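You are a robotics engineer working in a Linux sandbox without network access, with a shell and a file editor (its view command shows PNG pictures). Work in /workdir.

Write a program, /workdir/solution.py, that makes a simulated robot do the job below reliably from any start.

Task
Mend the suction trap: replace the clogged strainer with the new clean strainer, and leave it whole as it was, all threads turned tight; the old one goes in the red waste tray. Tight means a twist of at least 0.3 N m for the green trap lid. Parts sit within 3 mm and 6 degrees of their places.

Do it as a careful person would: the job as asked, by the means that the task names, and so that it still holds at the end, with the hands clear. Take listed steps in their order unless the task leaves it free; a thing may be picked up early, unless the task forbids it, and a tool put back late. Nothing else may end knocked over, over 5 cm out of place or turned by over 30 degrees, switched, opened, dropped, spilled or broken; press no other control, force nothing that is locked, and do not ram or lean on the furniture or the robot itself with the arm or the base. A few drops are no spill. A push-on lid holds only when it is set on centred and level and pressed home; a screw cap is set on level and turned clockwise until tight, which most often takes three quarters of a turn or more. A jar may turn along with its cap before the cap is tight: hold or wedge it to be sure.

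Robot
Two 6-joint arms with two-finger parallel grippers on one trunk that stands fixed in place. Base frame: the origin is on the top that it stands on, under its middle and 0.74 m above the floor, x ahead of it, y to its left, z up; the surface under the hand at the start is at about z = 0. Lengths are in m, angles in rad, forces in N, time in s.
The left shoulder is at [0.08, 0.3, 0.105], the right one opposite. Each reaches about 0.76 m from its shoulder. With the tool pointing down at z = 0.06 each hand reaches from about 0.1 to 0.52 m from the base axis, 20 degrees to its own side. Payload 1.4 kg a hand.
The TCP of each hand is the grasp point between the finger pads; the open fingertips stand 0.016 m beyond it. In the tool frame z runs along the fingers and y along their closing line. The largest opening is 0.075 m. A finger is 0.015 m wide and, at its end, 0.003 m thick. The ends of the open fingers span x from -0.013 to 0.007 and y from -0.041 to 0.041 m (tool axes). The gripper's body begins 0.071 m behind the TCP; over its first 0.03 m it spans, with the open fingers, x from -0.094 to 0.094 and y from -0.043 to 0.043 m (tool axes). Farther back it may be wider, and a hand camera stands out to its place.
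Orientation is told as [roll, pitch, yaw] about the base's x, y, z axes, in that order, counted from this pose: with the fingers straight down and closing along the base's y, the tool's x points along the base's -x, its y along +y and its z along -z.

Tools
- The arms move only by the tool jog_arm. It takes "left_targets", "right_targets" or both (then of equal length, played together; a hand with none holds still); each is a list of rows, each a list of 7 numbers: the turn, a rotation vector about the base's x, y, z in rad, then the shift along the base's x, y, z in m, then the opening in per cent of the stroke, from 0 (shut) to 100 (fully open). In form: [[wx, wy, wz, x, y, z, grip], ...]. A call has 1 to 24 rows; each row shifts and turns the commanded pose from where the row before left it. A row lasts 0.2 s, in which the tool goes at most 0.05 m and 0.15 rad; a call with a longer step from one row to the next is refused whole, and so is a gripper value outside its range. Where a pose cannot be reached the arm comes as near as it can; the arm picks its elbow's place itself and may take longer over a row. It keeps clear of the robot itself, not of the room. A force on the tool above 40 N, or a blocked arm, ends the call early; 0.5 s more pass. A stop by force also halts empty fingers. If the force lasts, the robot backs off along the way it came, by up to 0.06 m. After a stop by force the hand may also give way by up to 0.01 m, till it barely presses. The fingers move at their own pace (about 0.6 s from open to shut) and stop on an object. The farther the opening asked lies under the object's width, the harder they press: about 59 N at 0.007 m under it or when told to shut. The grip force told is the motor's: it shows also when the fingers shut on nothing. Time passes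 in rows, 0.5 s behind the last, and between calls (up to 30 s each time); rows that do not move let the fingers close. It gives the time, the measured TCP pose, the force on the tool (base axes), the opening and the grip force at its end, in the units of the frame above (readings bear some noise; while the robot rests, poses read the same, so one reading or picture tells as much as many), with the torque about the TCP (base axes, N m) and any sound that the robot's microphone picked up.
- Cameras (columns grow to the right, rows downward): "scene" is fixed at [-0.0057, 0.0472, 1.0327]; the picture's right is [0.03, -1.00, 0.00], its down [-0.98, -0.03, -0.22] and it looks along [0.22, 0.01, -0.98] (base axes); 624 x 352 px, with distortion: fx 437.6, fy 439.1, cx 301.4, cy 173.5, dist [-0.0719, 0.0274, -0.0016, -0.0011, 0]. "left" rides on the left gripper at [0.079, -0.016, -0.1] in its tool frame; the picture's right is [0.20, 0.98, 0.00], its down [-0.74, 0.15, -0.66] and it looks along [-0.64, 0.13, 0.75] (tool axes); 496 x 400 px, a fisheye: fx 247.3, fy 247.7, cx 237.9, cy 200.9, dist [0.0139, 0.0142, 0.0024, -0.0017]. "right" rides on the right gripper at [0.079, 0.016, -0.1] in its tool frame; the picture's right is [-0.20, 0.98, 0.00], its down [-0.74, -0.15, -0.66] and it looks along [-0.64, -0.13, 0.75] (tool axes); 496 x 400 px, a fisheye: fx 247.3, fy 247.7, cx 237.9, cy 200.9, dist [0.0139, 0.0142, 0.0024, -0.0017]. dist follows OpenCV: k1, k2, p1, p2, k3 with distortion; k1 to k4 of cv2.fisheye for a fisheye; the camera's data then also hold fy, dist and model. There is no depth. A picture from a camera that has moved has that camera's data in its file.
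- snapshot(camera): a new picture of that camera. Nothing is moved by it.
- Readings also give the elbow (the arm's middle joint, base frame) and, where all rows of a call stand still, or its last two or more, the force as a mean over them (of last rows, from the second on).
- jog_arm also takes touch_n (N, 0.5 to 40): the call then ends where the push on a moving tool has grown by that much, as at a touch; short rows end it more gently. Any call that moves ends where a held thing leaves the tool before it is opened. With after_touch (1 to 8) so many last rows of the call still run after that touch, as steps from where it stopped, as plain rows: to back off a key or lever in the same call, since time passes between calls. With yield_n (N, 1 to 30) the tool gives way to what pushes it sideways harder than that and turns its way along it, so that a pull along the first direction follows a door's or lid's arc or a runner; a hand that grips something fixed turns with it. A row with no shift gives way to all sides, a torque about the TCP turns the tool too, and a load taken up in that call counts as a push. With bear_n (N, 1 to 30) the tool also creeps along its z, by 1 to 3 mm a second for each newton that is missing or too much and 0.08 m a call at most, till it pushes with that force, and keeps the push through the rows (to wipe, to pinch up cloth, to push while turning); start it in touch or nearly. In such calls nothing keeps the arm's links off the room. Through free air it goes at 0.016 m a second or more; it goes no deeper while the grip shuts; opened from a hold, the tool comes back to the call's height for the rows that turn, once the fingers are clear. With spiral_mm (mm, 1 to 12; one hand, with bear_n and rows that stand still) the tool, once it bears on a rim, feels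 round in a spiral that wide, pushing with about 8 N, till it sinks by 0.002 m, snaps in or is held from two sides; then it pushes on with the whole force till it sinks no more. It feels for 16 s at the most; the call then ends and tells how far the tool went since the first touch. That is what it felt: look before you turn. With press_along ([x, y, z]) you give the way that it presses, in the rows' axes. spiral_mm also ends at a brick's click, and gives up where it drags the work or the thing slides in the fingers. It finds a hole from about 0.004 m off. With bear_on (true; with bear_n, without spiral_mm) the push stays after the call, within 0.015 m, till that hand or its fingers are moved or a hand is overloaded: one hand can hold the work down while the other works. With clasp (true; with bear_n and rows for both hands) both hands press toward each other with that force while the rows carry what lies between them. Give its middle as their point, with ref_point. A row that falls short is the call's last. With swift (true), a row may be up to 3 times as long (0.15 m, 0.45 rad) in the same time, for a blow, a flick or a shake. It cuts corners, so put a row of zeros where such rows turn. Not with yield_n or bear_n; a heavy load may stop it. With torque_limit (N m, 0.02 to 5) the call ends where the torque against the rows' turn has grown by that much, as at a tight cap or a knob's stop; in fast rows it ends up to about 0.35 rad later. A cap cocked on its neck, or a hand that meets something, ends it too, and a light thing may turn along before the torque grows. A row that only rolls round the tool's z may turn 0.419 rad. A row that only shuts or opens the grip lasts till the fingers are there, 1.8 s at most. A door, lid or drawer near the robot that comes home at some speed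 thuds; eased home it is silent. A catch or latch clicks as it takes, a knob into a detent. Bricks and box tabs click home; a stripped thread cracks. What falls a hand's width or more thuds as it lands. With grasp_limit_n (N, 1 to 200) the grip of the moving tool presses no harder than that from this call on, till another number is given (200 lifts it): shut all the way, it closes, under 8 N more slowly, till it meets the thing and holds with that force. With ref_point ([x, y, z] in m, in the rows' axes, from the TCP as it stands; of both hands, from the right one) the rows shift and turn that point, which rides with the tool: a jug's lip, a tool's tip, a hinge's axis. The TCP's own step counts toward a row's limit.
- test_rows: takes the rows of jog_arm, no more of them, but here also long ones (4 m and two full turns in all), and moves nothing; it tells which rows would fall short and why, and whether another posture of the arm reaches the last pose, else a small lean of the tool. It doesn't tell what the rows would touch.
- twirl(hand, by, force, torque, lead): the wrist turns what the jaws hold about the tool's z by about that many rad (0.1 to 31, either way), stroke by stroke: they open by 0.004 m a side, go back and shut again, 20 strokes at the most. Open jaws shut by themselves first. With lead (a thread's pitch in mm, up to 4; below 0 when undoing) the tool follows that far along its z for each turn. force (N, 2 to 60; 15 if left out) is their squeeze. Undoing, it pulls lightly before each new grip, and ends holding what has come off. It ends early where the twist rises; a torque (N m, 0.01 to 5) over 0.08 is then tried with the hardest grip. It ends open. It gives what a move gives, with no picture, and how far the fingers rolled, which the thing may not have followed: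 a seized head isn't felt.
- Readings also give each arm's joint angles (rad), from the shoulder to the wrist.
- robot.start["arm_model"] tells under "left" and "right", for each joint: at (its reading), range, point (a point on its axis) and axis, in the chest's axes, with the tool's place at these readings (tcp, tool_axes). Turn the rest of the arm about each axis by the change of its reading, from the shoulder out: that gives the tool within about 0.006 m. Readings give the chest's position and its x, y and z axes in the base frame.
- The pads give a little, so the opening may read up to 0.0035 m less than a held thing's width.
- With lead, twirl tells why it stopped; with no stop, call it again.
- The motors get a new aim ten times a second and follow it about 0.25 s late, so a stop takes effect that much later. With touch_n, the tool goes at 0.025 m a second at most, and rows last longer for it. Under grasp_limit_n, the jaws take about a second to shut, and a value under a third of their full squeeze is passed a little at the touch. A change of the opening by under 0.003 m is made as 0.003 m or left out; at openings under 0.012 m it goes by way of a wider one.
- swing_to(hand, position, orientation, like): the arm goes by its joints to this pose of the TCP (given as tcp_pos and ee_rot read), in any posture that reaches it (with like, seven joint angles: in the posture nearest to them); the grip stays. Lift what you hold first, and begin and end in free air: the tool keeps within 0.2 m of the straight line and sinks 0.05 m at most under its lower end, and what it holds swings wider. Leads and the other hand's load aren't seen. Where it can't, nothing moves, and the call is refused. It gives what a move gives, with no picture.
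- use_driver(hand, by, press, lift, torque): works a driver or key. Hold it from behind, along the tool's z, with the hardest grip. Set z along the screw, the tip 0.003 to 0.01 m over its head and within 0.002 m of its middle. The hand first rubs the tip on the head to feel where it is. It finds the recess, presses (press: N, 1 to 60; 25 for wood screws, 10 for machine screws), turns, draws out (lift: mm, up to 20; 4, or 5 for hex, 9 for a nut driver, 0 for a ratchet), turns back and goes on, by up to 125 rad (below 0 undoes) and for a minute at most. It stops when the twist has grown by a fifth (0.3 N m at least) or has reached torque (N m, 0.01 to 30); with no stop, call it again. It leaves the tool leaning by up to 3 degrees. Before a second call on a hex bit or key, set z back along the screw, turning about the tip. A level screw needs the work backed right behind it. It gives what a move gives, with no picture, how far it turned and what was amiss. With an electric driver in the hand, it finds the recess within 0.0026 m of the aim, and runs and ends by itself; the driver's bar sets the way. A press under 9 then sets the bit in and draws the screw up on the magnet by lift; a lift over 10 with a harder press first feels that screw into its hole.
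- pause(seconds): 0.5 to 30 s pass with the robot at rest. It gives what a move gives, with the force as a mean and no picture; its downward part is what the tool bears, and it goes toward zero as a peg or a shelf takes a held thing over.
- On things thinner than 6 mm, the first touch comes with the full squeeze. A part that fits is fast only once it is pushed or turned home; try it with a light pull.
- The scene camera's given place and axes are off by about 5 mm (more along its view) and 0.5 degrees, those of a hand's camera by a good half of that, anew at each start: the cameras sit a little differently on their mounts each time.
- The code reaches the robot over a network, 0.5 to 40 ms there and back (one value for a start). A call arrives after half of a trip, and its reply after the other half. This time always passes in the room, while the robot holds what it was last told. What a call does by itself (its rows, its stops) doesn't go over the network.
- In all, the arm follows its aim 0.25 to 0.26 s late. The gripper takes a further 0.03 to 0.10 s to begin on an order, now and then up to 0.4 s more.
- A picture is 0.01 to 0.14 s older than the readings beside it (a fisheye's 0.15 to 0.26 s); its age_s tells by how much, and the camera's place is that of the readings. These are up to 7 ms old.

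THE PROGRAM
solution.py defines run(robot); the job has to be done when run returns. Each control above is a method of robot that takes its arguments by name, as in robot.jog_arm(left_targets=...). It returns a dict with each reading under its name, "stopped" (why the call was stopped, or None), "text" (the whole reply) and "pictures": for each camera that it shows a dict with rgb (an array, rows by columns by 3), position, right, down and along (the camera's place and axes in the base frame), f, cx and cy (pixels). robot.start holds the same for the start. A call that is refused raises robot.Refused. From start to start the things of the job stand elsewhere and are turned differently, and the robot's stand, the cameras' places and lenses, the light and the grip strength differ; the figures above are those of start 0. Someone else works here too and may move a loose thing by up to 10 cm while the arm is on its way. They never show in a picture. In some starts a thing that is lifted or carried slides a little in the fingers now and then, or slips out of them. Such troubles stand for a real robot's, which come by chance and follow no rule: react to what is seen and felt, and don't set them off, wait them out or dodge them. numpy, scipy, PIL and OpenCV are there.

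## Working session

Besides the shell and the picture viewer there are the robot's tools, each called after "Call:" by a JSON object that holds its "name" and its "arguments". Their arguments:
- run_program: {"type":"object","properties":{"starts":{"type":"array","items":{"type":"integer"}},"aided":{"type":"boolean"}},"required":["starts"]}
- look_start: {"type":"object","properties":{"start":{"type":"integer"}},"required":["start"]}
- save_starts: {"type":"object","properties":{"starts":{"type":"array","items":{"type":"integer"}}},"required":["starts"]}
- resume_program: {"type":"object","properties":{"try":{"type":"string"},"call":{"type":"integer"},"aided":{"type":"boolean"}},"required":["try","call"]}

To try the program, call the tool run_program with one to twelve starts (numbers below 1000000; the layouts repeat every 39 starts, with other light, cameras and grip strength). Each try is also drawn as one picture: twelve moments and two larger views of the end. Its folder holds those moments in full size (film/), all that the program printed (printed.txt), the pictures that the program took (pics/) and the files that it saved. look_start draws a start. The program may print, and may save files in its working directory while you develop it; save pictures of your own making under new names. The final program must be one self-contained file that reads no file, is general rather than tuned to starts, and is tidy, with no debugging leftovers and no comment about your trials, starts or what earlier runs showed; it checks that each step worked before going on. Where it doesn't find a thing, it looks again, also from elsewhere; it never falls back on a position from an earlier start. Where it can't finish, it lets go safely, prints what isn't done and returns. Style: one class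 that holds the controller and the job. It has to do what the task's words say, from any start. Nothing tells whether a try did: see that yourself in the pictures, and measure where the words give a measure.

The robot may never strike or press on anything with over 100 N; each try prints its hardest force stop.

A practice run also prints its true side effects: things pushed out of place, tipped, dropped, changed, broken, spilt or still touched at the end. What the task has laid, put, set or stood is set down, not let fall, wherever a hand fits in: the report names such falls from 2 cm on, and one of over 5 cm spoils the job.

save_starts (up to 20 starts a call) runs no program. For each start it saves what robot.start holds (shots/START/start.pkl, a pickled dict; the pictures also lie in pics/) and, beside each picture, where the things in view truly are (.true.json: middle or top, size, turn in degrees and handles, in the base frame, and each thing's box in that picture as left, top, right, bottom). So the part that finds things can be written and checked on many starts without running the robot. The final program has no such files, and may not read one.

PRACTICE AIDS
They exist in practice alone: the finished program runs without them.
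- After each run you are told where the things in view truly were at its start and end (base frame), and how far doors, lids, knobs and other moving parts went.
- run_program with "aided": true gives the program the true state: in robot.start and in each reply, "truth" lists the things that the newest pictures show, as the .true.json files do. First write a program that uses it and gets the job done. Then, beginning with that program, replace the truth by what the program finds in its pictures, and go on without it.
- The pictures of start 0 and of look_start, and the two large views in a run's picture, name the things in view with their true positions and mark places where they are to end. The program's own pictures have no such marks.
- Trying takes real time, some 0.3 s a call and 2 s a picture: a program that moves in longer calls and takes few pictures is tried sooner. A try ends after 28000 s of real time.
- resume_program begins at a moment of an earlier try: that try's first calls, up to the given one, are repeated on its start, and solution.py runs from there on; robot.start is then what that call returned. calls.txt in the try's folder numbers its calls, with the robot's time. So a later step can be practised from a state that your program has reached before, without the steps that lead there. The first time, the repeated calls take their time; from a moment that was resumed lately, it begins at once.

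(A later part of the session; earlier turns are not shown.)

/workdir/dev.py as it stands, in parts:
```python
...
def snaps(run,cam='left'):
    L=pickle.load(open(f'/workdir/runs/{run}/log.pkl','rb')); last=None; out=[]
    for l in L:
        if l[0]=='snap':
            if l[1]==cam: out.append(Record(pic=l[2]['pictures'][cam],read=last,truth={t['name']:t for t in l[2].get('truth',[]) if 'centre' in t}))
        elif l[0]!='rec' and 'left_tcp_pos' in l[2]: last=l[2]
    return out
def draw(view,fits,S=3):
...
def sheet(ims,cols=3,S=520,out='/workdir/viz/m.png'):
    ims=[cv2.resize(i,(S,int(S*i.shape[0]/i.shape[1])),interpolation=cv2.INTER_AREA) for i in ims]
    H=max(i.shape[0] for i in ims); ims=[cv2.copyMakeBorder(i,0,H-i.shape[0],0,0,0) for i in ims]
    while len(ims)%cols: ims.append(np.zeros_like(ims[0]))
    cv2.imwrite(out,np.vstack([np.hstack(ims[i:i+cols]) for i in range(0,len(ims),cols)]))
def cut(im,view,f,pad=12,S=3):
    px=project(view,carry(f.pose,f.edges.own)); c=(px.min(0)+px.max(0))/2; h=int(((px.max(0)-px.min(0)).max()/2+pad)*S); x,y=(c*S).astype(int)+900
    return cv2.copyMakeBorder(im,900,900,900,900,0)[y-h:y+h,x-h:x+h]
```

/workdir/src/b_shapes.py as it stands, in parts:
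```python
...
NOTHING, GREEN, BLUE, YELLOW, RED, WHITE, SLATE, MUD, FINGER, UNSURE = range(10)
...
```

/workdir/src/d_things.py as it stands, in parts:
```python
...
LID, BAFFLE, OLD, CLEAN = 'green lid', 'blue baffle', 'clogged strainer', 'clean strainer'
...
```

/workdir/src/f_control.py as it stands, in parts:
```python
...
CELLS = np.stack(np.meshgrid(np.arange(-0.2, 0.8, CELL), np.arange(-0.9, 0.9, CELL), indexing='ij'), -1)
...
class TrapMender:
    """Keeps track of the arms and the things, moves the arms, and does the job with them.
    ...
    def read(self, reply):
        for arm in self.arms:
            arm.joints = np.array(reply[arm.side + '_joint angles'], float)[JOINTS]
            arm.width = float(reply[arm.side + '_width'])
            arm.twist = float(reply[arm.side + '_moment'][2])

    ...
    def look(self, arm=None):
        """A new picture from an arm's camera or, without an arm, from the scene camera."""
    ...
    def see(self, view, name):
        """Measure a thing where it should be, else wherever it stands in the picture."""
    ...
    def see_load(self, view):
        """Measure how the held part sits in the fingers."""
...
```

```bash
cd /workdir && cat > replay.py <<'E'
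from dev import *
for f in sorted(glob.glob('/workdir/src/[f-z]_*.py')): pass
exec(''.join(open(f).read() for f in sorted(glob.glob('/workdir/src/[f-z]_*.py'))))
import os
class Fake:
    Refused=KeyError
    def snapshot(s,camera): return {'pictures':{camera:s.pic}}
def restore(run,call):
    d=f'/workdir/runs/{run}'; m=TrapMender.__new__(TrapMender); m.__dict__.update(pickle.load(open(f'{d}/st/{call}.pkl','rb')))
    m.seen_bare=np.unpackbits(m.seen_bare)[:CELLS[...,0].size].reshape(CELLS.shape[:2]).astype(bool)
    f=glob.glob(f'{d}/pics/{call:03d}_*.png')[0]; cam=f.split('_')[-1][:-4]; pic=json.load(open(f[:-4]+'.json')); pic['rgb']=cv2.imread(f)[...,::-1].copy()
    m.robot=Fake(); m.robot.pic=pic
    arm={'left':m.arms[0],'right':m.arms[1],'scene':None}[cam]
    return m,m.look(arm)
FITS=[]; _fit=fit
def fit(*a,**k):
    r=_fit(*a,**k); FITS.append(r); return r
def shot(v,fits=None,pad=15):
    fits=fits or [max(FITS,key=lambda f:f.share)]; FITS.clear()
    im=cut(draw(v,fits),v,fits[0],pad).copy() if fits[0].edges is not None else draw(v,[]); cv2.putText(im,' '.join('%.2f'%f.share for f in fits),(5,25),0,.8,(0,255,255),2); return im
E
cat runs/011_start0/pics/130_left.json | head -c 600; cat > t14.py <<'E'
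from replay import *
ims=[]
m,v=restore('011_start0',130); m.see_load(v); ims.append(shot(v))
ims+= [cv2.cvtColor((cv2.resize(v.match[c][40:240,140:340],(520,520))*255).astype(np.uint8),cv2.COLOR_GRAY2BGR) for c in (YELLOW,MUD)]
for c in (117,122): m,v=restore('011_start0',c); m.see(v,OLD); ims.append(shot(v,FITS[:]))
m,v=restore('011_start0',108); m.see_load(v); ims.append(shot(v))
sheet(ims,3,480)
E
python3 t14.py
```

```text
cat: runs/011_start0/pics/130_left.json: No such file or directory
Traceback (most recent call last):
  File "/workdir/t14.py", line 3, in <module>
    m,v=restore('011_start0',130); m.see_load(v); ims.append(shot(v))
        ~~~~~~~^^^^^^^^^^^^^^^^^^
  File "/workdir/replay.py", line 11, in restore
    f=glob.glob(f'{d}/pics/{call:03d}_*.png')[0]; cam=f.split('_')[-1][:-4]; pic=json.load(open(f[:-4]+'.json')); pic['rgb']=cv2.imread(f)[...,::-1].copy()
      ~~~~~~~~~~~~~~~~~~~~~~~~~~~~~~~~~~~~~~~^^^
IndexError: list index out of range
```

View /workdir/viz/m.png

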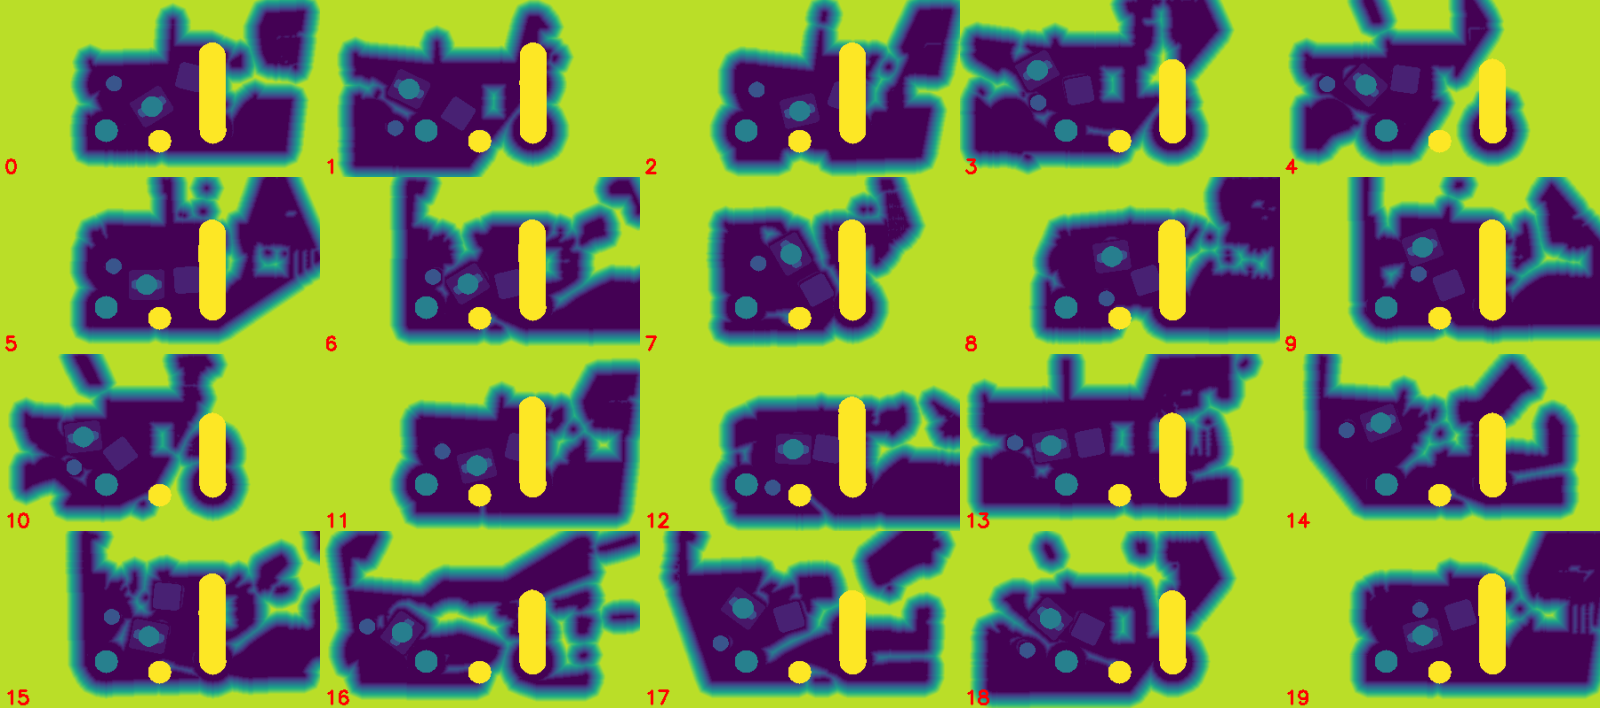

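```bash
cd /workdir && ls runs/011_start0 runs/011_start0/pics runs/011_start0/st | tr '\n' ' '; head -8 runs/011_start0/calls.txt | cut -c1-150; cat runs/011_start0/pics/000_left.json | tr -d ' \n' | head -c 500
```

```text
runs/011_start0: calls.txt film film.png log.txt pics printed.txt solution.py st  runs/011_start0/pics: 000_left.json 000_left.png 000_right.json 000_right.png 000_scene.json 000_scene.png 001_scene.json 001_scene.png 002_left.json 002_left.png 003_right.json 003_right.png 012_scene.json 012_scene.png 015_left.json 015_left.png 017_left.json 017_left.png 021_left.json 021_left.png 025_left.json 025_left.png 029_left.json 029_left.png 037_left.json 037_left.png 061_left.json 061_left.png 078_left.json 078_left.png 096_left.json 096_left.png 099_left.json 099_left.png 106_left.json 106_left.png 108_left.json 108_left.png 116_left.json 116_left.png 120_left.json 120_left.png 123_left.json 123_left.png 132_left.json 132_left.png 134_left.json 134_left.png 141_left.json 141_left.png 144_left.json 144_left.png 150_left.json 150_left.png 159_left.json 159_left.png  runs/011_start0/st: 1.pkl 10.pkl 106.pkl 108.pkl 114.pkl 117.pkl 12.pkl 122.pkl 130.pkl 14.pkl 17.pkl 2.pkl 20.pkl 24.pkl 3.pkl 30.pkl 47.pkl 60.pkl 74.pkl 77.pkl 83.pkl 85.pkl 92.pkl 95.pkl 98.pkl 1 0.0 s snapshot
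2 1.5 s snapshot
3 1.6 s snapshot
4 2.4 s swing_to
5 3.7 s jog_arm
6 6.6 s jog_arm
7 7.3 s swing_to
8 8.7 s jog_arm
{"position":[0.3191,0.2795,0.2185],"right":[-0.205,0.9787,-0.0124],"down":[0.7346,0.1622,0.6589],"along":[0.6468,0.1258,-0.7522],"f":247.3,"cx":237.9,"cy":200.9,"fy":247.7,"dist":[0.0139,0.0142,0.0024,-0.0017],"model":"fisheye","age_s":0.222}
```

```bash
cd /workdir && python3 - <<'E'
s=open('replay.py').read()
s=s.replace("f=glob.glob(f'{d}/pics/{call:03d}_*.png')[0];","f=picfile(run,call);")
s=s.replace("def restore(","""def picfile(run,call):
    d=f'/workdir/runs/{run}'; calls=sorted(int(os.path.basename(x)[:-4]) for x in glob.glob(d+'/st/*.pkl'))
    pics=sorted(glob.glob(d+'/pics/*.png'),key=lambda x:int(os.path.basename(x).split('_')[0]))
    return pics[len(pics)-len(calls):][calls.index(call)]
def restore(""")
open('replay.py','w').write(s)
E
python3 t14.py
```

```text
Traceback (most recent call last):
  File "/workdir/t14.py", line 3, in <module>
    m,v=restore('011_start0',130); m.see_load(v); ims.append(shot(v))
                                                             ~~~~^^^
  File "/workdir/replay.py", line 23, in shot
    fits=fits or [max(FITS,key=lambda f:f.share)]; FITS.clear()
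                  ~~~^^^^^^^^^^^^^^^^^^^^^^^^^^^
ValueError: max() iterable argument is empty
```

View /workdir/viz/m.png

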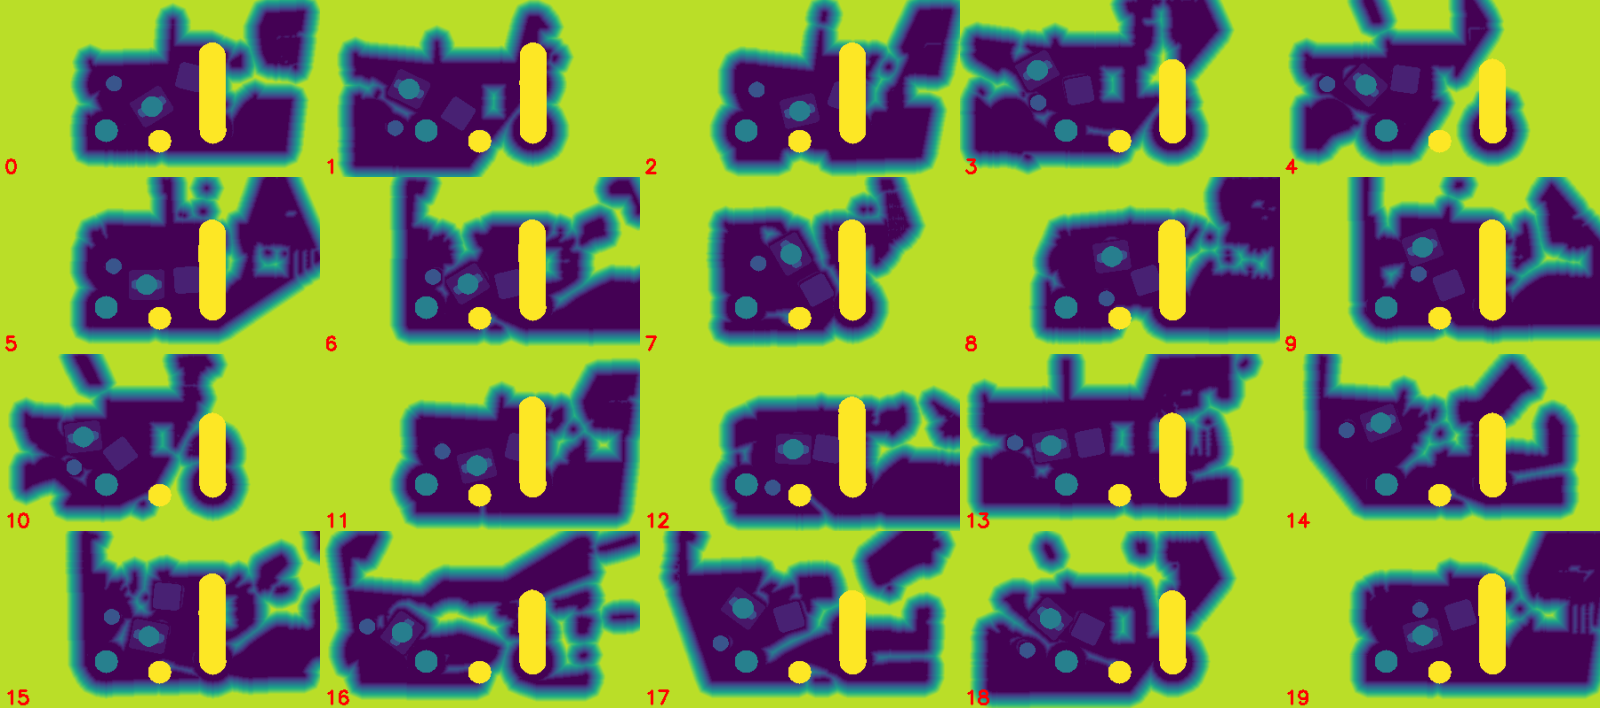

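```bash
cd /workdir && ls && wc -l src/*.py && cat src/a_head.py src/b_shapes.py src/c_pictures.py
```

```text
calib.py
crop.py
dev.py
devwrap.py
e1.py
e2.py
e3.py
e4.py
e5.py
e6.py
exlib.py
kin.py
kin_obs.pkl
mk.sh
mont.py
mount.pkl
pics
plot.py
replay.py
runs
shots
solution.py
src
start0
summ.py
t1.py
t10.py
t11.py
t12.py
t13.py
t14.py
t2.py
t3.py
t4.py
t5.py
t6.py
t7.py
t8.py
t9.py
vis0.py
viz
   58 src/a_head.py
   90 src/b_shapes.py
  173 src/c_pictures.py
  252 src/d_things.py
  491 src/f_control.py
  336 src/g_job.py
 1400 total
"""Mend the suction trap: lid off, baffle out, change the strainer, baffle in, lid on and tight."""
from types import SimpleNamespace as Record

import cv2
import numpy as np
from scipy.spatial.transform import Rotation

UP = np.array([0.0, 0.0, 1.0])
TOOL_DOWN = np.diag([-1.0, 1.0, -1.0])


# ---------------------------------------------------------------- rigid motions

def frame(place=(0, 0, 0), turn=(0, 0, 0)):
    """4 x 4 pose from a place and a rotation vector or matrix."""
    pose = np.eye(4)
    turn = np.asarray(turn, float)
    pose[:3, :3] = turn if turn.ndim == 2 else cv2.Rodrigues(turn)[0]
    pose[:3, 3] = place
    return pose


def inverse(pose):
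    return frame(-pose[:3, :3].T @ pose[:3, 3], pose[:3, :3].T)


def carry(pose, points):
    return np.asarray(points, float) @ pose[:3, :3].T + pose[:3, 3]


def unit(vectors):
    return vectors / (np.linalg.norm(vectors, axis=-1, keepdims=True) + 1e-12)


def gap(start, end):
    """Shift and rotation vector that lead from one pose to another."""
    turn = Rotation.from_matrix(end[:3, :3] @ start[:3, :3].T).as_rotvec()
    return np.r_[end[:3, 3] - start[:3, 3], turn]


def stepped(pose, step):
    """The pose shifted by step[:3] and turned about its own origin by step[3:]."""
    return frame(pose[:3, 3] + step[:3], frame(turn=step[3:])[:3, :3] @ pose[:3, :3])


def swung(pose, point, turn):
    """The pose turned about a point."""
    return frame(point, turn) @ frame(-np.asarray(point)) @ pose


def arc(start, end):
    """Rotation vector of the shortest turn from one direction to another."""
    axis = np.cross(start, end)
    return unit(axis) * np.arctan2(np.linalg.norm(axis), np.dot(start, end))


def wrapped(angle):
    return (angle + np.pi) % (2 * np.pi) - np.pi


# ---------------------------------------------------------------- shapes

NOTHING, GREEN, BLUE, YELLOW, RED, WHITE, SLATE, MUD, FINGER, UNSURE = range(10)


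def turned(colours, profile, place=np.eye(4)):
    """Solid of revolution from (radius, height) pairs in mm, with a colour for each face."""
    profile = np.reshape(profile, (-1, 2)) / 1000
    return Record(profile=profile, place=place, colours=np.resize(colours, len(profile) - 1))


def tapered(colour, low, high, place=np.eye(4)):
    """Convex solid between two rectangles, each (z, least x, most x, least y, most y) in mm."""
    corners = np.array([[r[i], r[j], r[0]] for r in (low, high)
                        for i, j in ((1, 3), (2, 3), (2, 4), (1, 4))]) / 1000
    faces = corners[[(0, 1, 2), (4, 5, 6), (0, 1, 4), (1, 2, 5), (2, 3, 6), (3, 0, 7)]]
    normals = unit(np.cross(faces[:, 1] - faces[:, 0], faces[:, 2] - faces[:, 0]))
    normals *= np.sign(np.sum(normals * (faces[:, 0] - corners.mean(0)), 1))[:, None]
    edges = [(k + i, k + (i + 1) % 4) for k in (0, 4) for i in range(4)] + [(i, i + 4) for i in range(4)]
    return Record(profile=None, place=place, colours=np.full(6, colour), normals=normals,
                  levels=np.sum(normals * faces[:, 0], 1), edges=corners[edges])


def meet(solid, eye, rays):
    """Distance along each ray to a solid and the face that is met, all in the solid's frame."""
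    with np.errstate(all='ignore'):
        if solid.profile is None:
            rate = rays @ solid.normals.T
            reach = (solid.levels - solid.normals @ eye) / rate
            enter = np.where(rate < 0, reach, -np.inf)
            leave = np.where(rate >= 0, reach, np.inf).min(1)
            near = enter.max(1)
            return np.where((near < leave) & (near > 0), near, np.inf), enter.argmax(1)
        (r0, z0), (dr, dz) = solid.profile[:-1].T, np.diff(solid.profile, axis=0).T
        flat = np.abs(dz) < 1e-6
        rise, spread = rays[:, 2:], np.sum(rays[:, :2] ** 2, 1, keepdims=True)
        drift, off = rays[:, :2] @ eye[:2, None], eye[:2] @ eye[:2]
        slope = dr / np.where(flat, 1, dz)
        radius = r0 + slope * (eye[2] - z0)
        a, b = spread - (slope * rise) ** 2, drift - radius * slope * rise
        root = np.sqrt(b * b - a * (off - radius ** 2))
        near = np.full(a.shape, np.inf)
        for sign in (-1, 1):
            reach = np.where(flat, (z0 - eye[2]) / rise, (sign * root - b) / a)
            share = np.where(flat, (np.sqrt(off + reach * (2 * drift + reach * spread)) - r0) / dr,
                             (eye[2] + reach * rise - z0) / dz)
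            near = np.where((share >= 0) & (share <= 1) & (reach > 0) & (reach < near), reach, near)
        return near.min(1), near.argmin(1)


def cast(scene, rays):
    """Distance, colour and face that camera rays meet in a list of (shape, pose in the camera)."""
    near = np.full(len(rays), np.inf)
    colour, face = np.zeros((2, len(rays)), int)
    solids = [(solid, pose) for shape, pose in scene for solid in shape]
    for number, (solid, pose) in enumerate(solids, 1):
        back = inverse(pose @ solid.place)
        reach, met = meet(solid, back[:3, 3], rays @ back[:3, :3].T)
        front = reach < near
        near[front], colour[front], face[front] = reach[front], solid.colours[met[front]], 100 * number + met[front]
    return near, colour, face


def contours(shape, eye, pitch):
    """Points and tangents on all creases and outlines of a shape that is seen from an eye."""
    points, tangents = [], []
    for solid in shape:
        own = []
        if solid.profile is None:
            lines = list(solid.edges)
        else:
            lines, seen = [], carry(inverse(solid.place), eye)
            for radius, height in solid.profile[solid.profile[:, 0] > 0]:
                angle = np.linspace(0, 2 * np.pi, int(2 * np.pi * radius / pitch) + 4, endpoint=False)
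                cos, sin = np.cos(angle), np.sin(angle)
                own.append((np.c_[radius * cos, radius * sin, height + 0 * cos], np.c_[-sin, cos, 0 * cos]))
            for (r0, z0), (r1, z1) in zip(solid.profile, solid.profile[1:]):
                if abs(z1 - z0) > pitch:
                    cos = (r0 + (r1 - r0) / (z1 - z0) * (seen[2] - z0)) / (np.hypot(*seen[:2]) + 1e-9)
                    for angle in np.arctan2(seen[1], seen[0]) + np.array([-1, 1]) * np.arccos(np.clip(cos, -1, 1)):
                        lines.append([(r * np.cos(angle), r * np.sin(angle), z) for r, z in ((r0, z0), (r1, z1))])
        for start, end in np.reshape(lines, (-1, 2, 3)):
            count = int(np.linalg.norm(end - start) / pitch)
            share = (np.arange(count)[:, None] + 0.5) / max(count, 1)
            own.append((start + share * (end - start), np.tile(unit(end - start), (count, 1))))
        points.append(carry(solid.place, np.vstack([p for p, _ in own])))
        tangents.append(np.vstack([t for _, t in own]) @ solid.place[:3, :3].T)
    return np.vstack(points), np.vstack(tangents)


# ---------------------------------------------------------------- pictures

def project(view, points):
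    """Pixels of points given in the camera's frame."""
    x, y, z = np.moveaxis(points, -1, 0)
    k = view.dist
    if view.fisheye:
        radius = np.hypot(x, y) + 1e-12
        angle = np.arctan2(radius, z)
        scale = angle * np.polyval([k[3], k[2], k[1], k[0], 1], angle ** 2) / radius
        x, y = x * scale, y * scale
    else:
        x, y = (np.clip(v / np.maximum(z, 1e-3), -1.2, 1.2) for v in (x, y))
        square = x * x + y * y
        scale = np.polyval([k[4], k[1], k[0], 1], square)
        x, y = (x * scale + 2 * k[2] * x * y + k[3] * (square + 2 * x * x),
                y * scale + 2 * k[3] * x * y + k[2] * (square + 2 * y * y))
    return np.stack([x, y], -1) * view.focal + view.centre


def unproject(view, pixels):
    """Unit rays of pixels in the camera's frame."""
    wanted = (np.asarray(pixels, float) - view.centre) / view.focal
    guess = wanted.copy()
    for _ in range(5):
        if view.fisheye:
            angle = np.linalg.norm(guess, axis=-1, keepdims=True)
            rays = np.concatenate([unit(guess) * np.sin(angle), np.cos(angle)], -1)
        else:
            rays = unit(np.concatenate([guess, np.ones_like(guess[..., :1])], -1))
        guess += 0.9 * (wanted - (project(view, rays) - view.centre) / view.focal)
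    return rays


def sample(image, pixels):
    """Interpolated values of an image at an array of pixels."""
    flat = np.asarray(pixels, np.float32).reshape(-1, 2)
    padded = np.resize(flat, (len(flat) // 1000 + 1, 1000, 2))
    values = cv2.remap(image, padded, None, cv2.INTER_LINEAR, borderMode=cv2.BORDER_REPLICATE)
    return values.reshape(-1, *image.shape[2:])[:len(flat)].reshape(np.shape(pixels)[:-1] + image.shape[2:])


def in_picture(view, pixels, margin=3):
    inside = np.all((pixels > margin) & (pixels < view.size - 1 - margin), -1)
    return inside & (np.linalg.norm(pixels - view.centre, axis=-1) < 286 - margin) if view.fisheye else inside


def ramp(values, low, high):
    return np.clip((values - low) / (high - low), 0, 1)


def table_colour(view, known=None):
    """The colour of the table top, which all other colours are measured against."""
    spots = np.mgrid[0.02:0.46:0.01, -0.3:0.7:0.01, 0:1].reshape(3, -1).T
    pixels = project(view, carry(inverse(view.pose), spots))
    colours = sample(cv2.blur(view.rgb, (5, 5)), pixels[in_picture(view, pixels)])
    red, blue = np.log(colours[:, [0, 2]] / colours[:, [1]]).T
    likely = (red < -0.06) & (red > -0.5) & (np.abs(blue) < 0.3) & (colours[:, 1] > 75)
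    if known is not None:
        likely &= np.hypot(red - np.log(known[0] / known[1]), blue - np.log(known[2] / known[1])) < 0.07
    if likely.sum() < 40:
        return known if known is not None else np.array([150.0, 178.0, 160.0])
    return np.median(colours[likely], 0)


def make_view(picture, pose, known_table=None):
    """A picture with its camera's data and, for each colour, how well each pixel matches it."""
    rgb = np.asarray(picture['rgb'], np.float32) + 1
    view = Record(rgb=rgb, pose=pose, fisheye=picture['model'] == 'fisheye', dist=picture['dist'],
                  focal=np.array([picture['f'], picture['fy']]), size=np.array(rgb.shape[1::-1]),
                  centre=np.array([picture['cx'], picture['cy']]))
    view.table = table_colour(view, known_table)
    view.tone = cv2.GaussianBlur(rgb, (0, 0), 0.8) / view.table.astype(np.float32)
    tone = view.tone + 0.03
    red, blue = np.log(tone[..., 0] / tone[..., 1]), np.log(tone[..., 2] / tone[..., 1])
    light = view.tone.max(2)
    plain = ramp(red, -0.12, 0.0) * ramp(red, 0.6, 0.4) * ramp(blue, -0.3, -0.12) * ramp(blue, 0.7, 0.5)
    dark = plain * ramp(light, 0.85, 0.5)
    view.match = {
        GREEN: ramp(red, -0.17, -0.4) * ramp(blue, 0.15, 0.0),
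        BLUE: ramp(blue - red, 0.45, 0.85) * ramp(red, 0.0, -0.2) * ramp(blue, 0.1, 0.3),
        YELLOW: ramp(blue, -0.3, -0.7) * ramp(red, 0.0, 0.15) * ramp(red, 0.85, 0.65),
        RED: ramp(red, 0.5, 0.85) * ramp(blue, -0.7, -0.4),
        WHITE: ramp(red, 0.03, 0.12) * plain * ramp(light, 0.4, 0.85),
        SLATE: dark,
        FINGER: dark,
        MUD: ramp(light, 0.6, 0.35) * ramp(blue, -0.8, -0.4) * ramp(red, -0.1, 0.1),
    }
    view.bare = ramp(np.hypot(red, blue), 0.13, 0.07) * ramp(light, 0.45, 0.6)
    return view


def expected_edges(view, shape, pose, others, spacing):
    """The edges that a shape should show: points on it, pixels, normals and both sides' colours."""
    distance = np.linalg.norm(pose[:3, 3])
    own, tangents = contours(shape, inverse(pose)[:3, 3], max(0.001, spacing * distance / view.focal[0]))
    points = carry(pose, own)
    keep = cast([(shape, pose)], unit(points))[0] > np.linalg.norm(points, axis=1) - 0.002
    own, points, tangents = own[keep], points[keep], tangents[keep]
    pixels = project(view, points)
    along = unit(project(view, points + 1e-4 * tangents @ pose[:3, :3].T) - pixels)
    normals = np.c_[-along[:, 1], along[:, 0]]
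    rays = unproject(view, pixels + np.array([-4, -1.2, 1.2, 4])[:, None, None] * normals).reshape(-1, 3)
    depth, colour, face = (a.reshape(4, -1) for a in cast([(shape, pose)] + others, rays))
    mine = (face > 0) & (face < 100 * len(shape) + 100)
    hidden = ~mine & (depth < np.linalg.norm(points, axis=1))
    hidden |= (colour == UNSURE) | (~mine & (colour == FINGER))
    keep = in_picture(view, pixels) & ~hidden.any(0) & (face[1] != face[2]) & (mine[1] | mine[2])
    clean = (colour[0] == colour[1]) & (colour[2] == colour[3])
    crease = colour[1] == colour[2]
    keep &= ~crease | (clean & (face[0] == face[1]) & (face[2] == face[3]))
    return Record(own=own[keep], pixels=pixels[keep], normals=normals[keep], crease=crease[keep],
                  back=colour[1, keep], front=colour[2, keep], hidden=1 - keep.mean() if len(keep) else 1)


def find_edges(view, edges, reach):
    """How far along its normal each edge is found, and how clearly."""
    offsets = np.arange(-reach - 4, reach + 4.1, 0.5)
    spots = edges.pixels[:, None] + offsets[:, None] * edges.normals[:, None]
    tone = sample(view.tone, spots)
    level = np.zeros(spots.shape[:2], np.float32)
    for colour in set(edges.back) | set(edges.front):
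        if colour in view.match:
            sign = (edges.front == colour) * 1.0 - (edges.back == colour)
            level[sign != 0] += sign[sign != 0, None] * sample(view.match[colour], spots[sign != 0])
    level[(edges.back != NOTHING) & (edges.front != NOTHING)] *= 0.7
    change = np.linalg.norm(tone[:, 2:] - tone[:, :-2], axis=2)
    rise = (level[:, 11:-5] + level[:, 14:-2] - level[:, 5:-11] - level[:, 2:-14]) / 2
    shading = change[:, 7:-7] / (tone[:, 8:-8].max(2) + 0.2)
    clarity = np.where(edges.crease[:, None], np.minimum(4 * shading, 0.6 + shading) * (reach <= 4), rise)
    rows = np.arange(len(spots))[:, None]
    best = np.argmax(clarity * np.exp(-0.5 * (offsets[8:-8] / reach) ** 2), 1)[:, None]
    near = best + 7 + np.arange(-3, 4)
    steepest = near[rows, np.argmax(change[rows, near], 1)[:, None]] + np.arange(-2, 3)
    weights = change[rows, steepest]
    weights = np.maximum(weights - 0.5 * weights[:, 2:3], 1e-9)
    found = np.sum(weights * offsets[steepest + 1], 1) / weights.sum(1)
    return found, ramp(clarity[rows, best][:, 0], 0.2, 0.6)


def pixel_rates(view, points, normals, pivot):
    """How fast points move along picture normals as they are shifted and turned about a pivot."""
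    pixels = project(view, points)
    shift = np.stack([np.sum((project(view, points + step) - pixels) * normals, 1) / 1e-5
                      for step in 1e-5 * np.eye(3)], 1)
    return np.c_[shift, np.cross(points - pivot, shift)]


def fit(view, shape, pose, doubt, others=(), reaches=(14, 8, 4, 3)):
    """Move a shape's pose in the camera's frame onto the edges in the picture.

    doubt is the covariance of the given pose. The result tells which share of the outline was found."""
    guess, trust = pose, np.linalg.inv(doubt)
    result = Record(pose=pose, share=0.0, count=0, doubt=doubt, edges=None)
    for reach in reaches:
        edges = expected_edges(view, shape, pose, list(others), 5 if reach > 4 else 3)
        if np.sum(~edges.crease) < 10:
            return Record(pose=pose, share=0.0, count=0, doubt=doubt, edges=None)
        found, clarity = find_edges(view, edges, reach)
        targets = edges.pixels + found[:, None] * edges.normals
        for width in np.geomspace(reach / 2, max(0.7, reach / 8), 5):
            points = carry(pose, edges.own)
            miss = np.sum((targets - project(view, points)) * edges.normals, 1)
            rates = pixel_rates(view, points, edges.normals, pose[:3, 3])
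            weights = clarity * np.where(edges.crease, 0.3, 1) / (1 + (miss / width) ** 2) ** 2 / (1.5 * width) ** 2
            known = rates.T @ (weights[:, None] * rates) + trust
            pose = stepped(pose, np.linalg.solve(known, rates.T @ (weights * miss) + trust @ gap(pose, guess)))
        good = ((clarity > 0.3) & (np.abs(miss) < 1.5))[~edges.crease]
        edges.targets, edges.weights, edges.miss = targets, weights, miss
        result = Record(pose=pose, share=good.mean(), count=good.sum(), doubt=np.linalg.inv(known), edges=edges)
    return result
```

```bash
cd /workdir && cat src/d_things.py
```

```text
TRAP, TRAY, TABLE = 'suction trap', 'waste tray', 'table'
LID, BAFFLE, OLD, CLEAN = 'green lid', 'blue baffle', 'clogged strainer', 'clean strainer'
THREAD_LEAD = 0.004 / (2 * np.pi)
THREAD_LENGTH = 0.006


def strainer(colours, floor):
    """A strainer: a basket with a stem in its middle."""
    shape = [turned(colours, (0, 0, 28.5, 0, 28.5, 46, 30, 46, 30, 50, 27, 50, 27, floor, 7, floor, 7, 79, 0, 79))]
    return Record(shape=shape, colour=YELLOW, radius=0.03, height=0.079, middle=0.035,
                  handle=0.014, grip=0.071, squeeze=25, seat=0.035, entry=0.098)


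# Sizes in m. A part is gripped by a handle of that width with the TCP at the height 'grip' over its
# foot. In the trap its foot rests at the height 'seat'; it is clear of the trap above 'entry'.
THINGS = {
    TRAP: Record(radius=0.04, height=0.098, shape=[
        tapered(SLATE, (7.8, -85, 85, -70, 70), (17.8, -84.8, 84.8, -69.7, 69.7)),
        turned(WHITE, (39.8, 17.8, 39.8, 84, 37.4, 98, 31.7, 98, 31.7, 35, 0, 35)),
        turned(WHITE, (11, 36, 11, 70.7, 0, 70.7), frame((0, 0, 0.0348), (0, np.pi / 2, 0))),
        turned(WHITE, (11, 36, 11, 70.7, 0, 70.7), frame((0, 0, 0.0628), (0, -np.pi / 2, 0)))]),
    TRAY: Record(colour=RED, radius=0.065, height=0.028, middle=0.016, shape=[
        tapered(RED, (0, -57, 57, -57, 57), (4, -57, 57, -57, 57))] + [
        tapered(RED, (0, 53, 57, -57, 57), (28, 56, 60, -59, 59), frame(turn=(0, 0, k * np.pi / 2)))
        for k in range(4)]),
    LID: Record(shape=[turned(GREEN, (0, 1.8, 44, 1.8, 44, 18.7, 22, 18.7, 22, 43, 0, 43))],
                colour=GREEN, radius=0.044, height=0.043, middle=0.018,
                handle=0.044, grip=0.040, squeeze=40, seat=0.085, entry=0.119),
    BAFFLE: Record(shape=[turned(BLUE, (7.5, 0, 30, 0, 30, 2, 11, 2, 11, 34, 7.5, 34, 7.5, 0))],
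                   colour=BLUE, radius=0.03, height=0.034, middle=0.006,
                   handle=0.022, grip=0.024, squeeze=25, seat=0.085, entry=0.114),
    OLD: strainer((MUD, MUD, YELLOW, YELLOW, YELLOW, YELLOW, MUD, YELLOW, YELLOW), 36),
    CLEAN: strainer(YELLOW, 3),
}

FINGER_SECTIONS = ((16, -4.7, 5.6, 0, 2.9), (8.4, -11.6, 5.3, 0, 4.4), (-11, -28.8, 6.2, 0.7, 7.1),
                   (-52.6, -65.6, 5.8, 3.2, 24.5))


def gripper_shape(width):
    """Both fingers at an opening, and a block for all that lies behind them, in the tool's frame."""
    half = 500 * width
    solids = [tapered(UNSURE, (-52.6, -80, 6, -30 - half, 30 + half), (-110, -80, 25, -80, 80))]
    for side in (1, -1):
        sections = [(z, x0, x1, *sorted(side * (half + y) for y in (y0, y1)))
                    for z, x0, x1, y0, y1 in FINGER_SECTIONS]
        solids += [tapered(FINGER, low, high) for low, high in zip(sections, sections[1:])]
    return solids


def hand_points(width):
    """Points on the fingers, the gripper's body and its camera, in the tool's frame."""
    points = [(x, side * (500 * width + y), z) for z, x0, x1, _, y in FINGER_SECTIONS
              for x in (x0, (x0 + x1) / 2, x1) for side in (1, -1)]
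    points += [(x, y, z) for x in (-94, -60, -25, 10) for y in (-50, -17, 17, 50) for z in (-71, -110)]
    points += [(x, y, z) for x, z in ((50, -95), (85, -75), (110, -110)) for y in (-40, 0, 40)]
    return np.array(points) / 1000


def part_points(name):
    """Points on the outside of a part, in its own frame."""
    angle = np.arange(12) * np.pi / 6
    return np.vstack([np.c_[r * np.cos(angle), r * np.sin(angle), z + 0 * angle]
                      for r, z in THINGS[name].shape[0].profile if r > 0.01 or z > 0.07] + [np.zeros(3)])


# ---------------------------------------------------------------- finding things

def uncertainty(shift, turn, axes=np.eye(3)):
    """Covariance of a pose from its deviations along and about some axes."""
    both = np.kron(np.eye(2), axes)
    return both @ np.diag(np.r_[np.resize(shift, 3), np.resize(turn, 3)] ** 2) @ both.T


def covered(view, scene):
    """Mask of the pixels that the shapes of a scene cover."""
    pixels = np.stack(np.meshgrid(*(np.arange(1.5, n, 4) for n in view.size)), -1)
    colour = cast(scene, unproject(view, pixels).reshape(-1, 3))[1].reshape(pixels.shape[:2])
    mask = cv2.resize((colour != NOTHING).astype(np.uint8), tuple(view.size), interpolation=cv2.INTER_NEAREST)
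    return cv2.dilate(mask, np.ones((5, 5))) > 0


def agreement(view, shape, pose, others):
    """How much of a shape is in sight, how well its colours match, and how much table lies around it."""
    pixels = project(view, carry(pose, contours(shape, inverse(pose)[:3, 3], 0.01)[0]))
    low, high = pixels.min(0), pixels.max(0)
    grid = np.stack(np.meshgrid(*np.linspace(low - 0.2 * (high - low), high + 0.2 * (high - low), 40).T), -1)
    grid = grid.reshape(-1, 2)
    rays = unproject(view, grid)
    depth, colour, _ = cast([(shape, pose)], rays)
    other_depth, other_colour, _ = cast(others, rays)
    own, shown = colour != NOTHING, in_picture(view, grid, 1)
    seen = own & shown & (depth < other_depth) & (other_colour != FINGER)
    match = sum(sample(view.match[c], grid[seen & (colour == c)]).sum() for c in set(colour[seen]))
    around = ~own & shown & (other_colour == NOTHING)
    return Record(sight=seen.sum() / max(own.sum(), 1), match=match / max(seen.sum(), 1),
                  bare=sample(view.bare, grid[around]).mean() if around.sum() > 30 else 1.0)


def examine(view, shape, pose, doubt, others, reaches=(14, 8, 4, 3)):
    """Fit a shape from a guess; the result is None unless outline and colours bear it out."""
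    result = fit(view, shape, pose, doubt, others, reaches)
    if result.share < 0.45 or result.count < 14:
        return None
    result.region = agreement(view, shape, result.pose, others)
    result.score = result.share * result.region.match
    return result if result.region.match > 0.5 else None


def on_level(view, pixels, height):
    """Where the rays of pixels meet a level plane, in the base frame."""
    rays = unproject(view, pixels) @ view.pose[:3, :3].T
    eye = view.pose[:3, 3]
    return eye + rays * ((height - eye[2]) / np.minimum(rays[..., 2:], -0.05))


def patches(view, name, hidden):
    """Middle pixels of the patches that have a thing's colour and could have its size."""
    thing = THINGS[name]
    mask = ((view.match[thing.colour] > 0.5) & ~hidden).astype(np.uint8)
    _, _, stats, middles = cv2.connectedComponentsWithStats(cv2.morphologyEx(mask, cv2.MORPH_CLOSE, np.ones((5, 5))))
    spots = on_level(view, middles, thing.middle)
    full = np.pi * (thing.radius * view.focal[0] / np.linalg.norm(spots - view.pose[:3, 3], axis=1)) ** 2
    ratio = stats[:, cv2.CC_STAT_AREA] / full
    likely = (ratio > 0.2) & (ratio < 4) & (full > 120) & (spots[:, 0] > -0.1) & (np.hypot(*spots[:, :2].T) < 0.9)
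    return [middles[k] for k in np.argsort(np.abs(np.log(ratio))) if k and likely[k]][:6]


def trap_guesses(view, hidden):
    """Likely poses of the trap: a dark plate with table around it and a light or green top above it."""
    x, y = np.mgrid[-1:1:5j, -1:1:5j].reshape(2, -1)
    rim = np.maximum(abs(x), abs(y)) == 1
    plate = np.c_[0.074 * x, 0.059 * y, 0.018 + 0 * x][rim]
    outside = np.c_[0.1 * x, 0.085 * y, 0.01 + 0 * x][rim]
    ring = np.c_[0.035 * unit(np.c_[x, y][rim]), np.full(16, 0.098)]
    maps = [np.where(hidden, neutral, cv2.blur(image, (3, 3))).astype(np.float32) for image, neutral in (
        (view.match[SLATE], 0.4), (view.bare, 0.4), (np.maximum(view.match[WHITE], view.match[GREEN]), 0.4))]
    spots = np.mgrid[0.05:0.6:0.01, -0.6:0.75:0.01, 0:1].reshape(3, -1).T
    back = inverse(view.pose)

    def score(image, points):
        pixels = project(view, carry(back, spots[:, None] + points))
        return np.where(in_picture(view, pixels), sample(image, pixels), 0.3).mean(1)

    top = score(maps[2], ring)
    keep = (top > 0.45) & (np.linalg.norm(spots - view.pose[:3, 3], axis=1) < (0.55 if view.fisheye else 2))
    spots, top = spots[keep], top[keep]
    if not len(spots):
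        return []
    turns = [frame(turn=(0, 0, yaw)) for yaw in np.arange(18) * np.pi / 18]
    scores = np.array([top * score(maps[0], carry(t, plate)) * score(maps[1], carry(t, outside)) for t in turns])
    guesses = []
    while len(guesses) < 3 and scores.max() > 0.1:
        turn, spot = np.unravel_index(scores.argmax(), scores.shape)
        guesses.append(frame(spots[spot]) @ turns[turn])
        scores[:, np.linalg.norm(spots - spots[spot], axis=1) < 0.04] = 0
    return [pose @ frame(turn=(0, 0, half)) for pose in guesses for half in (0, np.pi)]


# ---------------------------------------------------------------- kinematics

JOINTS = [0, 1, 3, 4, 5, 6]
SQUARE = np.array([0, 0, 1, 1, 1, 0]) * np.pi / 2


def arm_geometry(model, chest):
    """The arm's axes and points in its square posture, where each axis lies along one of the base's."""
    axes, points, motion = [], [], np.eye(4)
    for k, square in zip(JOINTS, SQUARE):
        axis = unit(np.array(model['axis'][k], float))
        axes.append(np.round(motion[:3, :3] @ axis))
        points.append(carry(motion, model['point'][k]) + chest)
        motion = motion @ swung(np.eye(4), model['point'][k], axis * (square - model['at'][k]))
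    return Record(axes=np.array(axes), points=np.array(points), limits=np.array(model['range'])[JOINTS],
                  tool=frame(carry(motion, model['tcp']) + chest, TOOL_DOWN),
                  wrist=np.r_[points[5][:2], points[4][2]])


def forward(geometry, joints):
    """The tool's pose and the places of the joints."""
    motion, places = np.eye(4), []
    for axis, point, angle in zip(geometry.axes, geometry.points, joints - SQUARE):
        places.append(motion[:3, :3] @ point + motion[:3, 3])
        turn = cv2.Rodrigues(axis * angle)[0]
        motion = motion @ frame(point - turn @ point, turn)
    return motion @ geometry.tool, np.array(places)


def backward(geometry, pose):
    """The joint angles for a tool pose with the elbow up; None where the arm is too short."""
    base, shoulder, elbow, hinge = geometry.points[:4]
    turn = pose[:3, :3] @ TOOL_DOWN
    wrist = pose[:3, 3] + turn @ (geometry.wrist - geometry.tool[:3, 3]) - base
    heading = np.arctan2(wrist[1], wrist[0])
    turn = frame(turn=(0, 0, -heading))[:3, :3] @ turn
    pitch, side, roll = np.arctan2(turn[0, 2], turn[2, 2]), -np.arcsin(turn[1, 2]), np.arctan2(turn[1, 0], turn[1, 1])
    span = (np.array([np.hypot(*wrist[:2]), 0, wrist[2]]) + base - shoulder
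            - carry(frame(turn=(0, pitch, 0)), geometry.wrist - hinge))
    (upper, upper_angle), (fore, fore_angle), (whole, whole_angle) = (
        (np.hypot(v[0], v[2]), np.arctan2(v[0], v[2])) for v in (elbow - shoulder, hinge - elbow, span))
    cos = (whole ** 2 - upper ** 2 - fore ** 2) / (2 * upper * fore)
    if abs(cos) > 0.97:
        return None
    bend = np.arccos(cos)
    lift = whole_angle - np.arctan2(fore * np.sin(bend), upper + fore * cos)
    second, third = lift - upper_angle, upper_angle + bend - fore_angle
    return SQUARE + [heading * geometry.axes[0, 2], second, third, pitch - second - third,
                     side * geometry.axes[4, 0], roll * geometry.axes[5, 2]]


def upright(point, yaw):
    return frame(point, (0, 0, yaw))


def leaning(height, lean):
    """The tool over a part's foot with its fingers pointing down and, by the lean, along the part's x."""
    return frame((0, 0, height), (0, -lean, 0)) @ frame(turn=TOOL_DOWN)


def yaw_of(pose):
    return np.arctan2(pose[1, 0] - pose[0, 1], pose[0, 0] + pose[1, 1])


def tilt_of(pose):
    return np.arccos(np.clip(pose[2, 2], -1, 1))


def raised(pose, height):
    return frame((0, 0, height)) @ pose


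def moved(shape, pose):
    return [Record(**{**vars(solid), 'place': pose @ solid.place}) for solid in shape]


def rod(start, end, radius):
    """Stand-in for a link of an arm that may hide things."""
    length, radius = 1000 * np.linalg.norm(end - start), 1000 * radius
    return turned(UNSURE, (0, -radius, radius, -radius, radius, length + radius, 0, length + radius),
                  frame(start, arc(UP, unit(end - start))))


def distance_to_segment(points, start, end):
    share = np.clip((points - start) @ (end - start) / (np.sum((end - start) ** 2) + 1e-12), 0, 1)
    return np.linalg.norm(points - start - share[..., None] * (end - start), axis=-1)


def camera_pose(picture):
    left, _, right = np.linalg.svd(np.array([picture['right'], picture['down'], picture['along']], float).T)
    return frame(picture['position'], left @ right)
```

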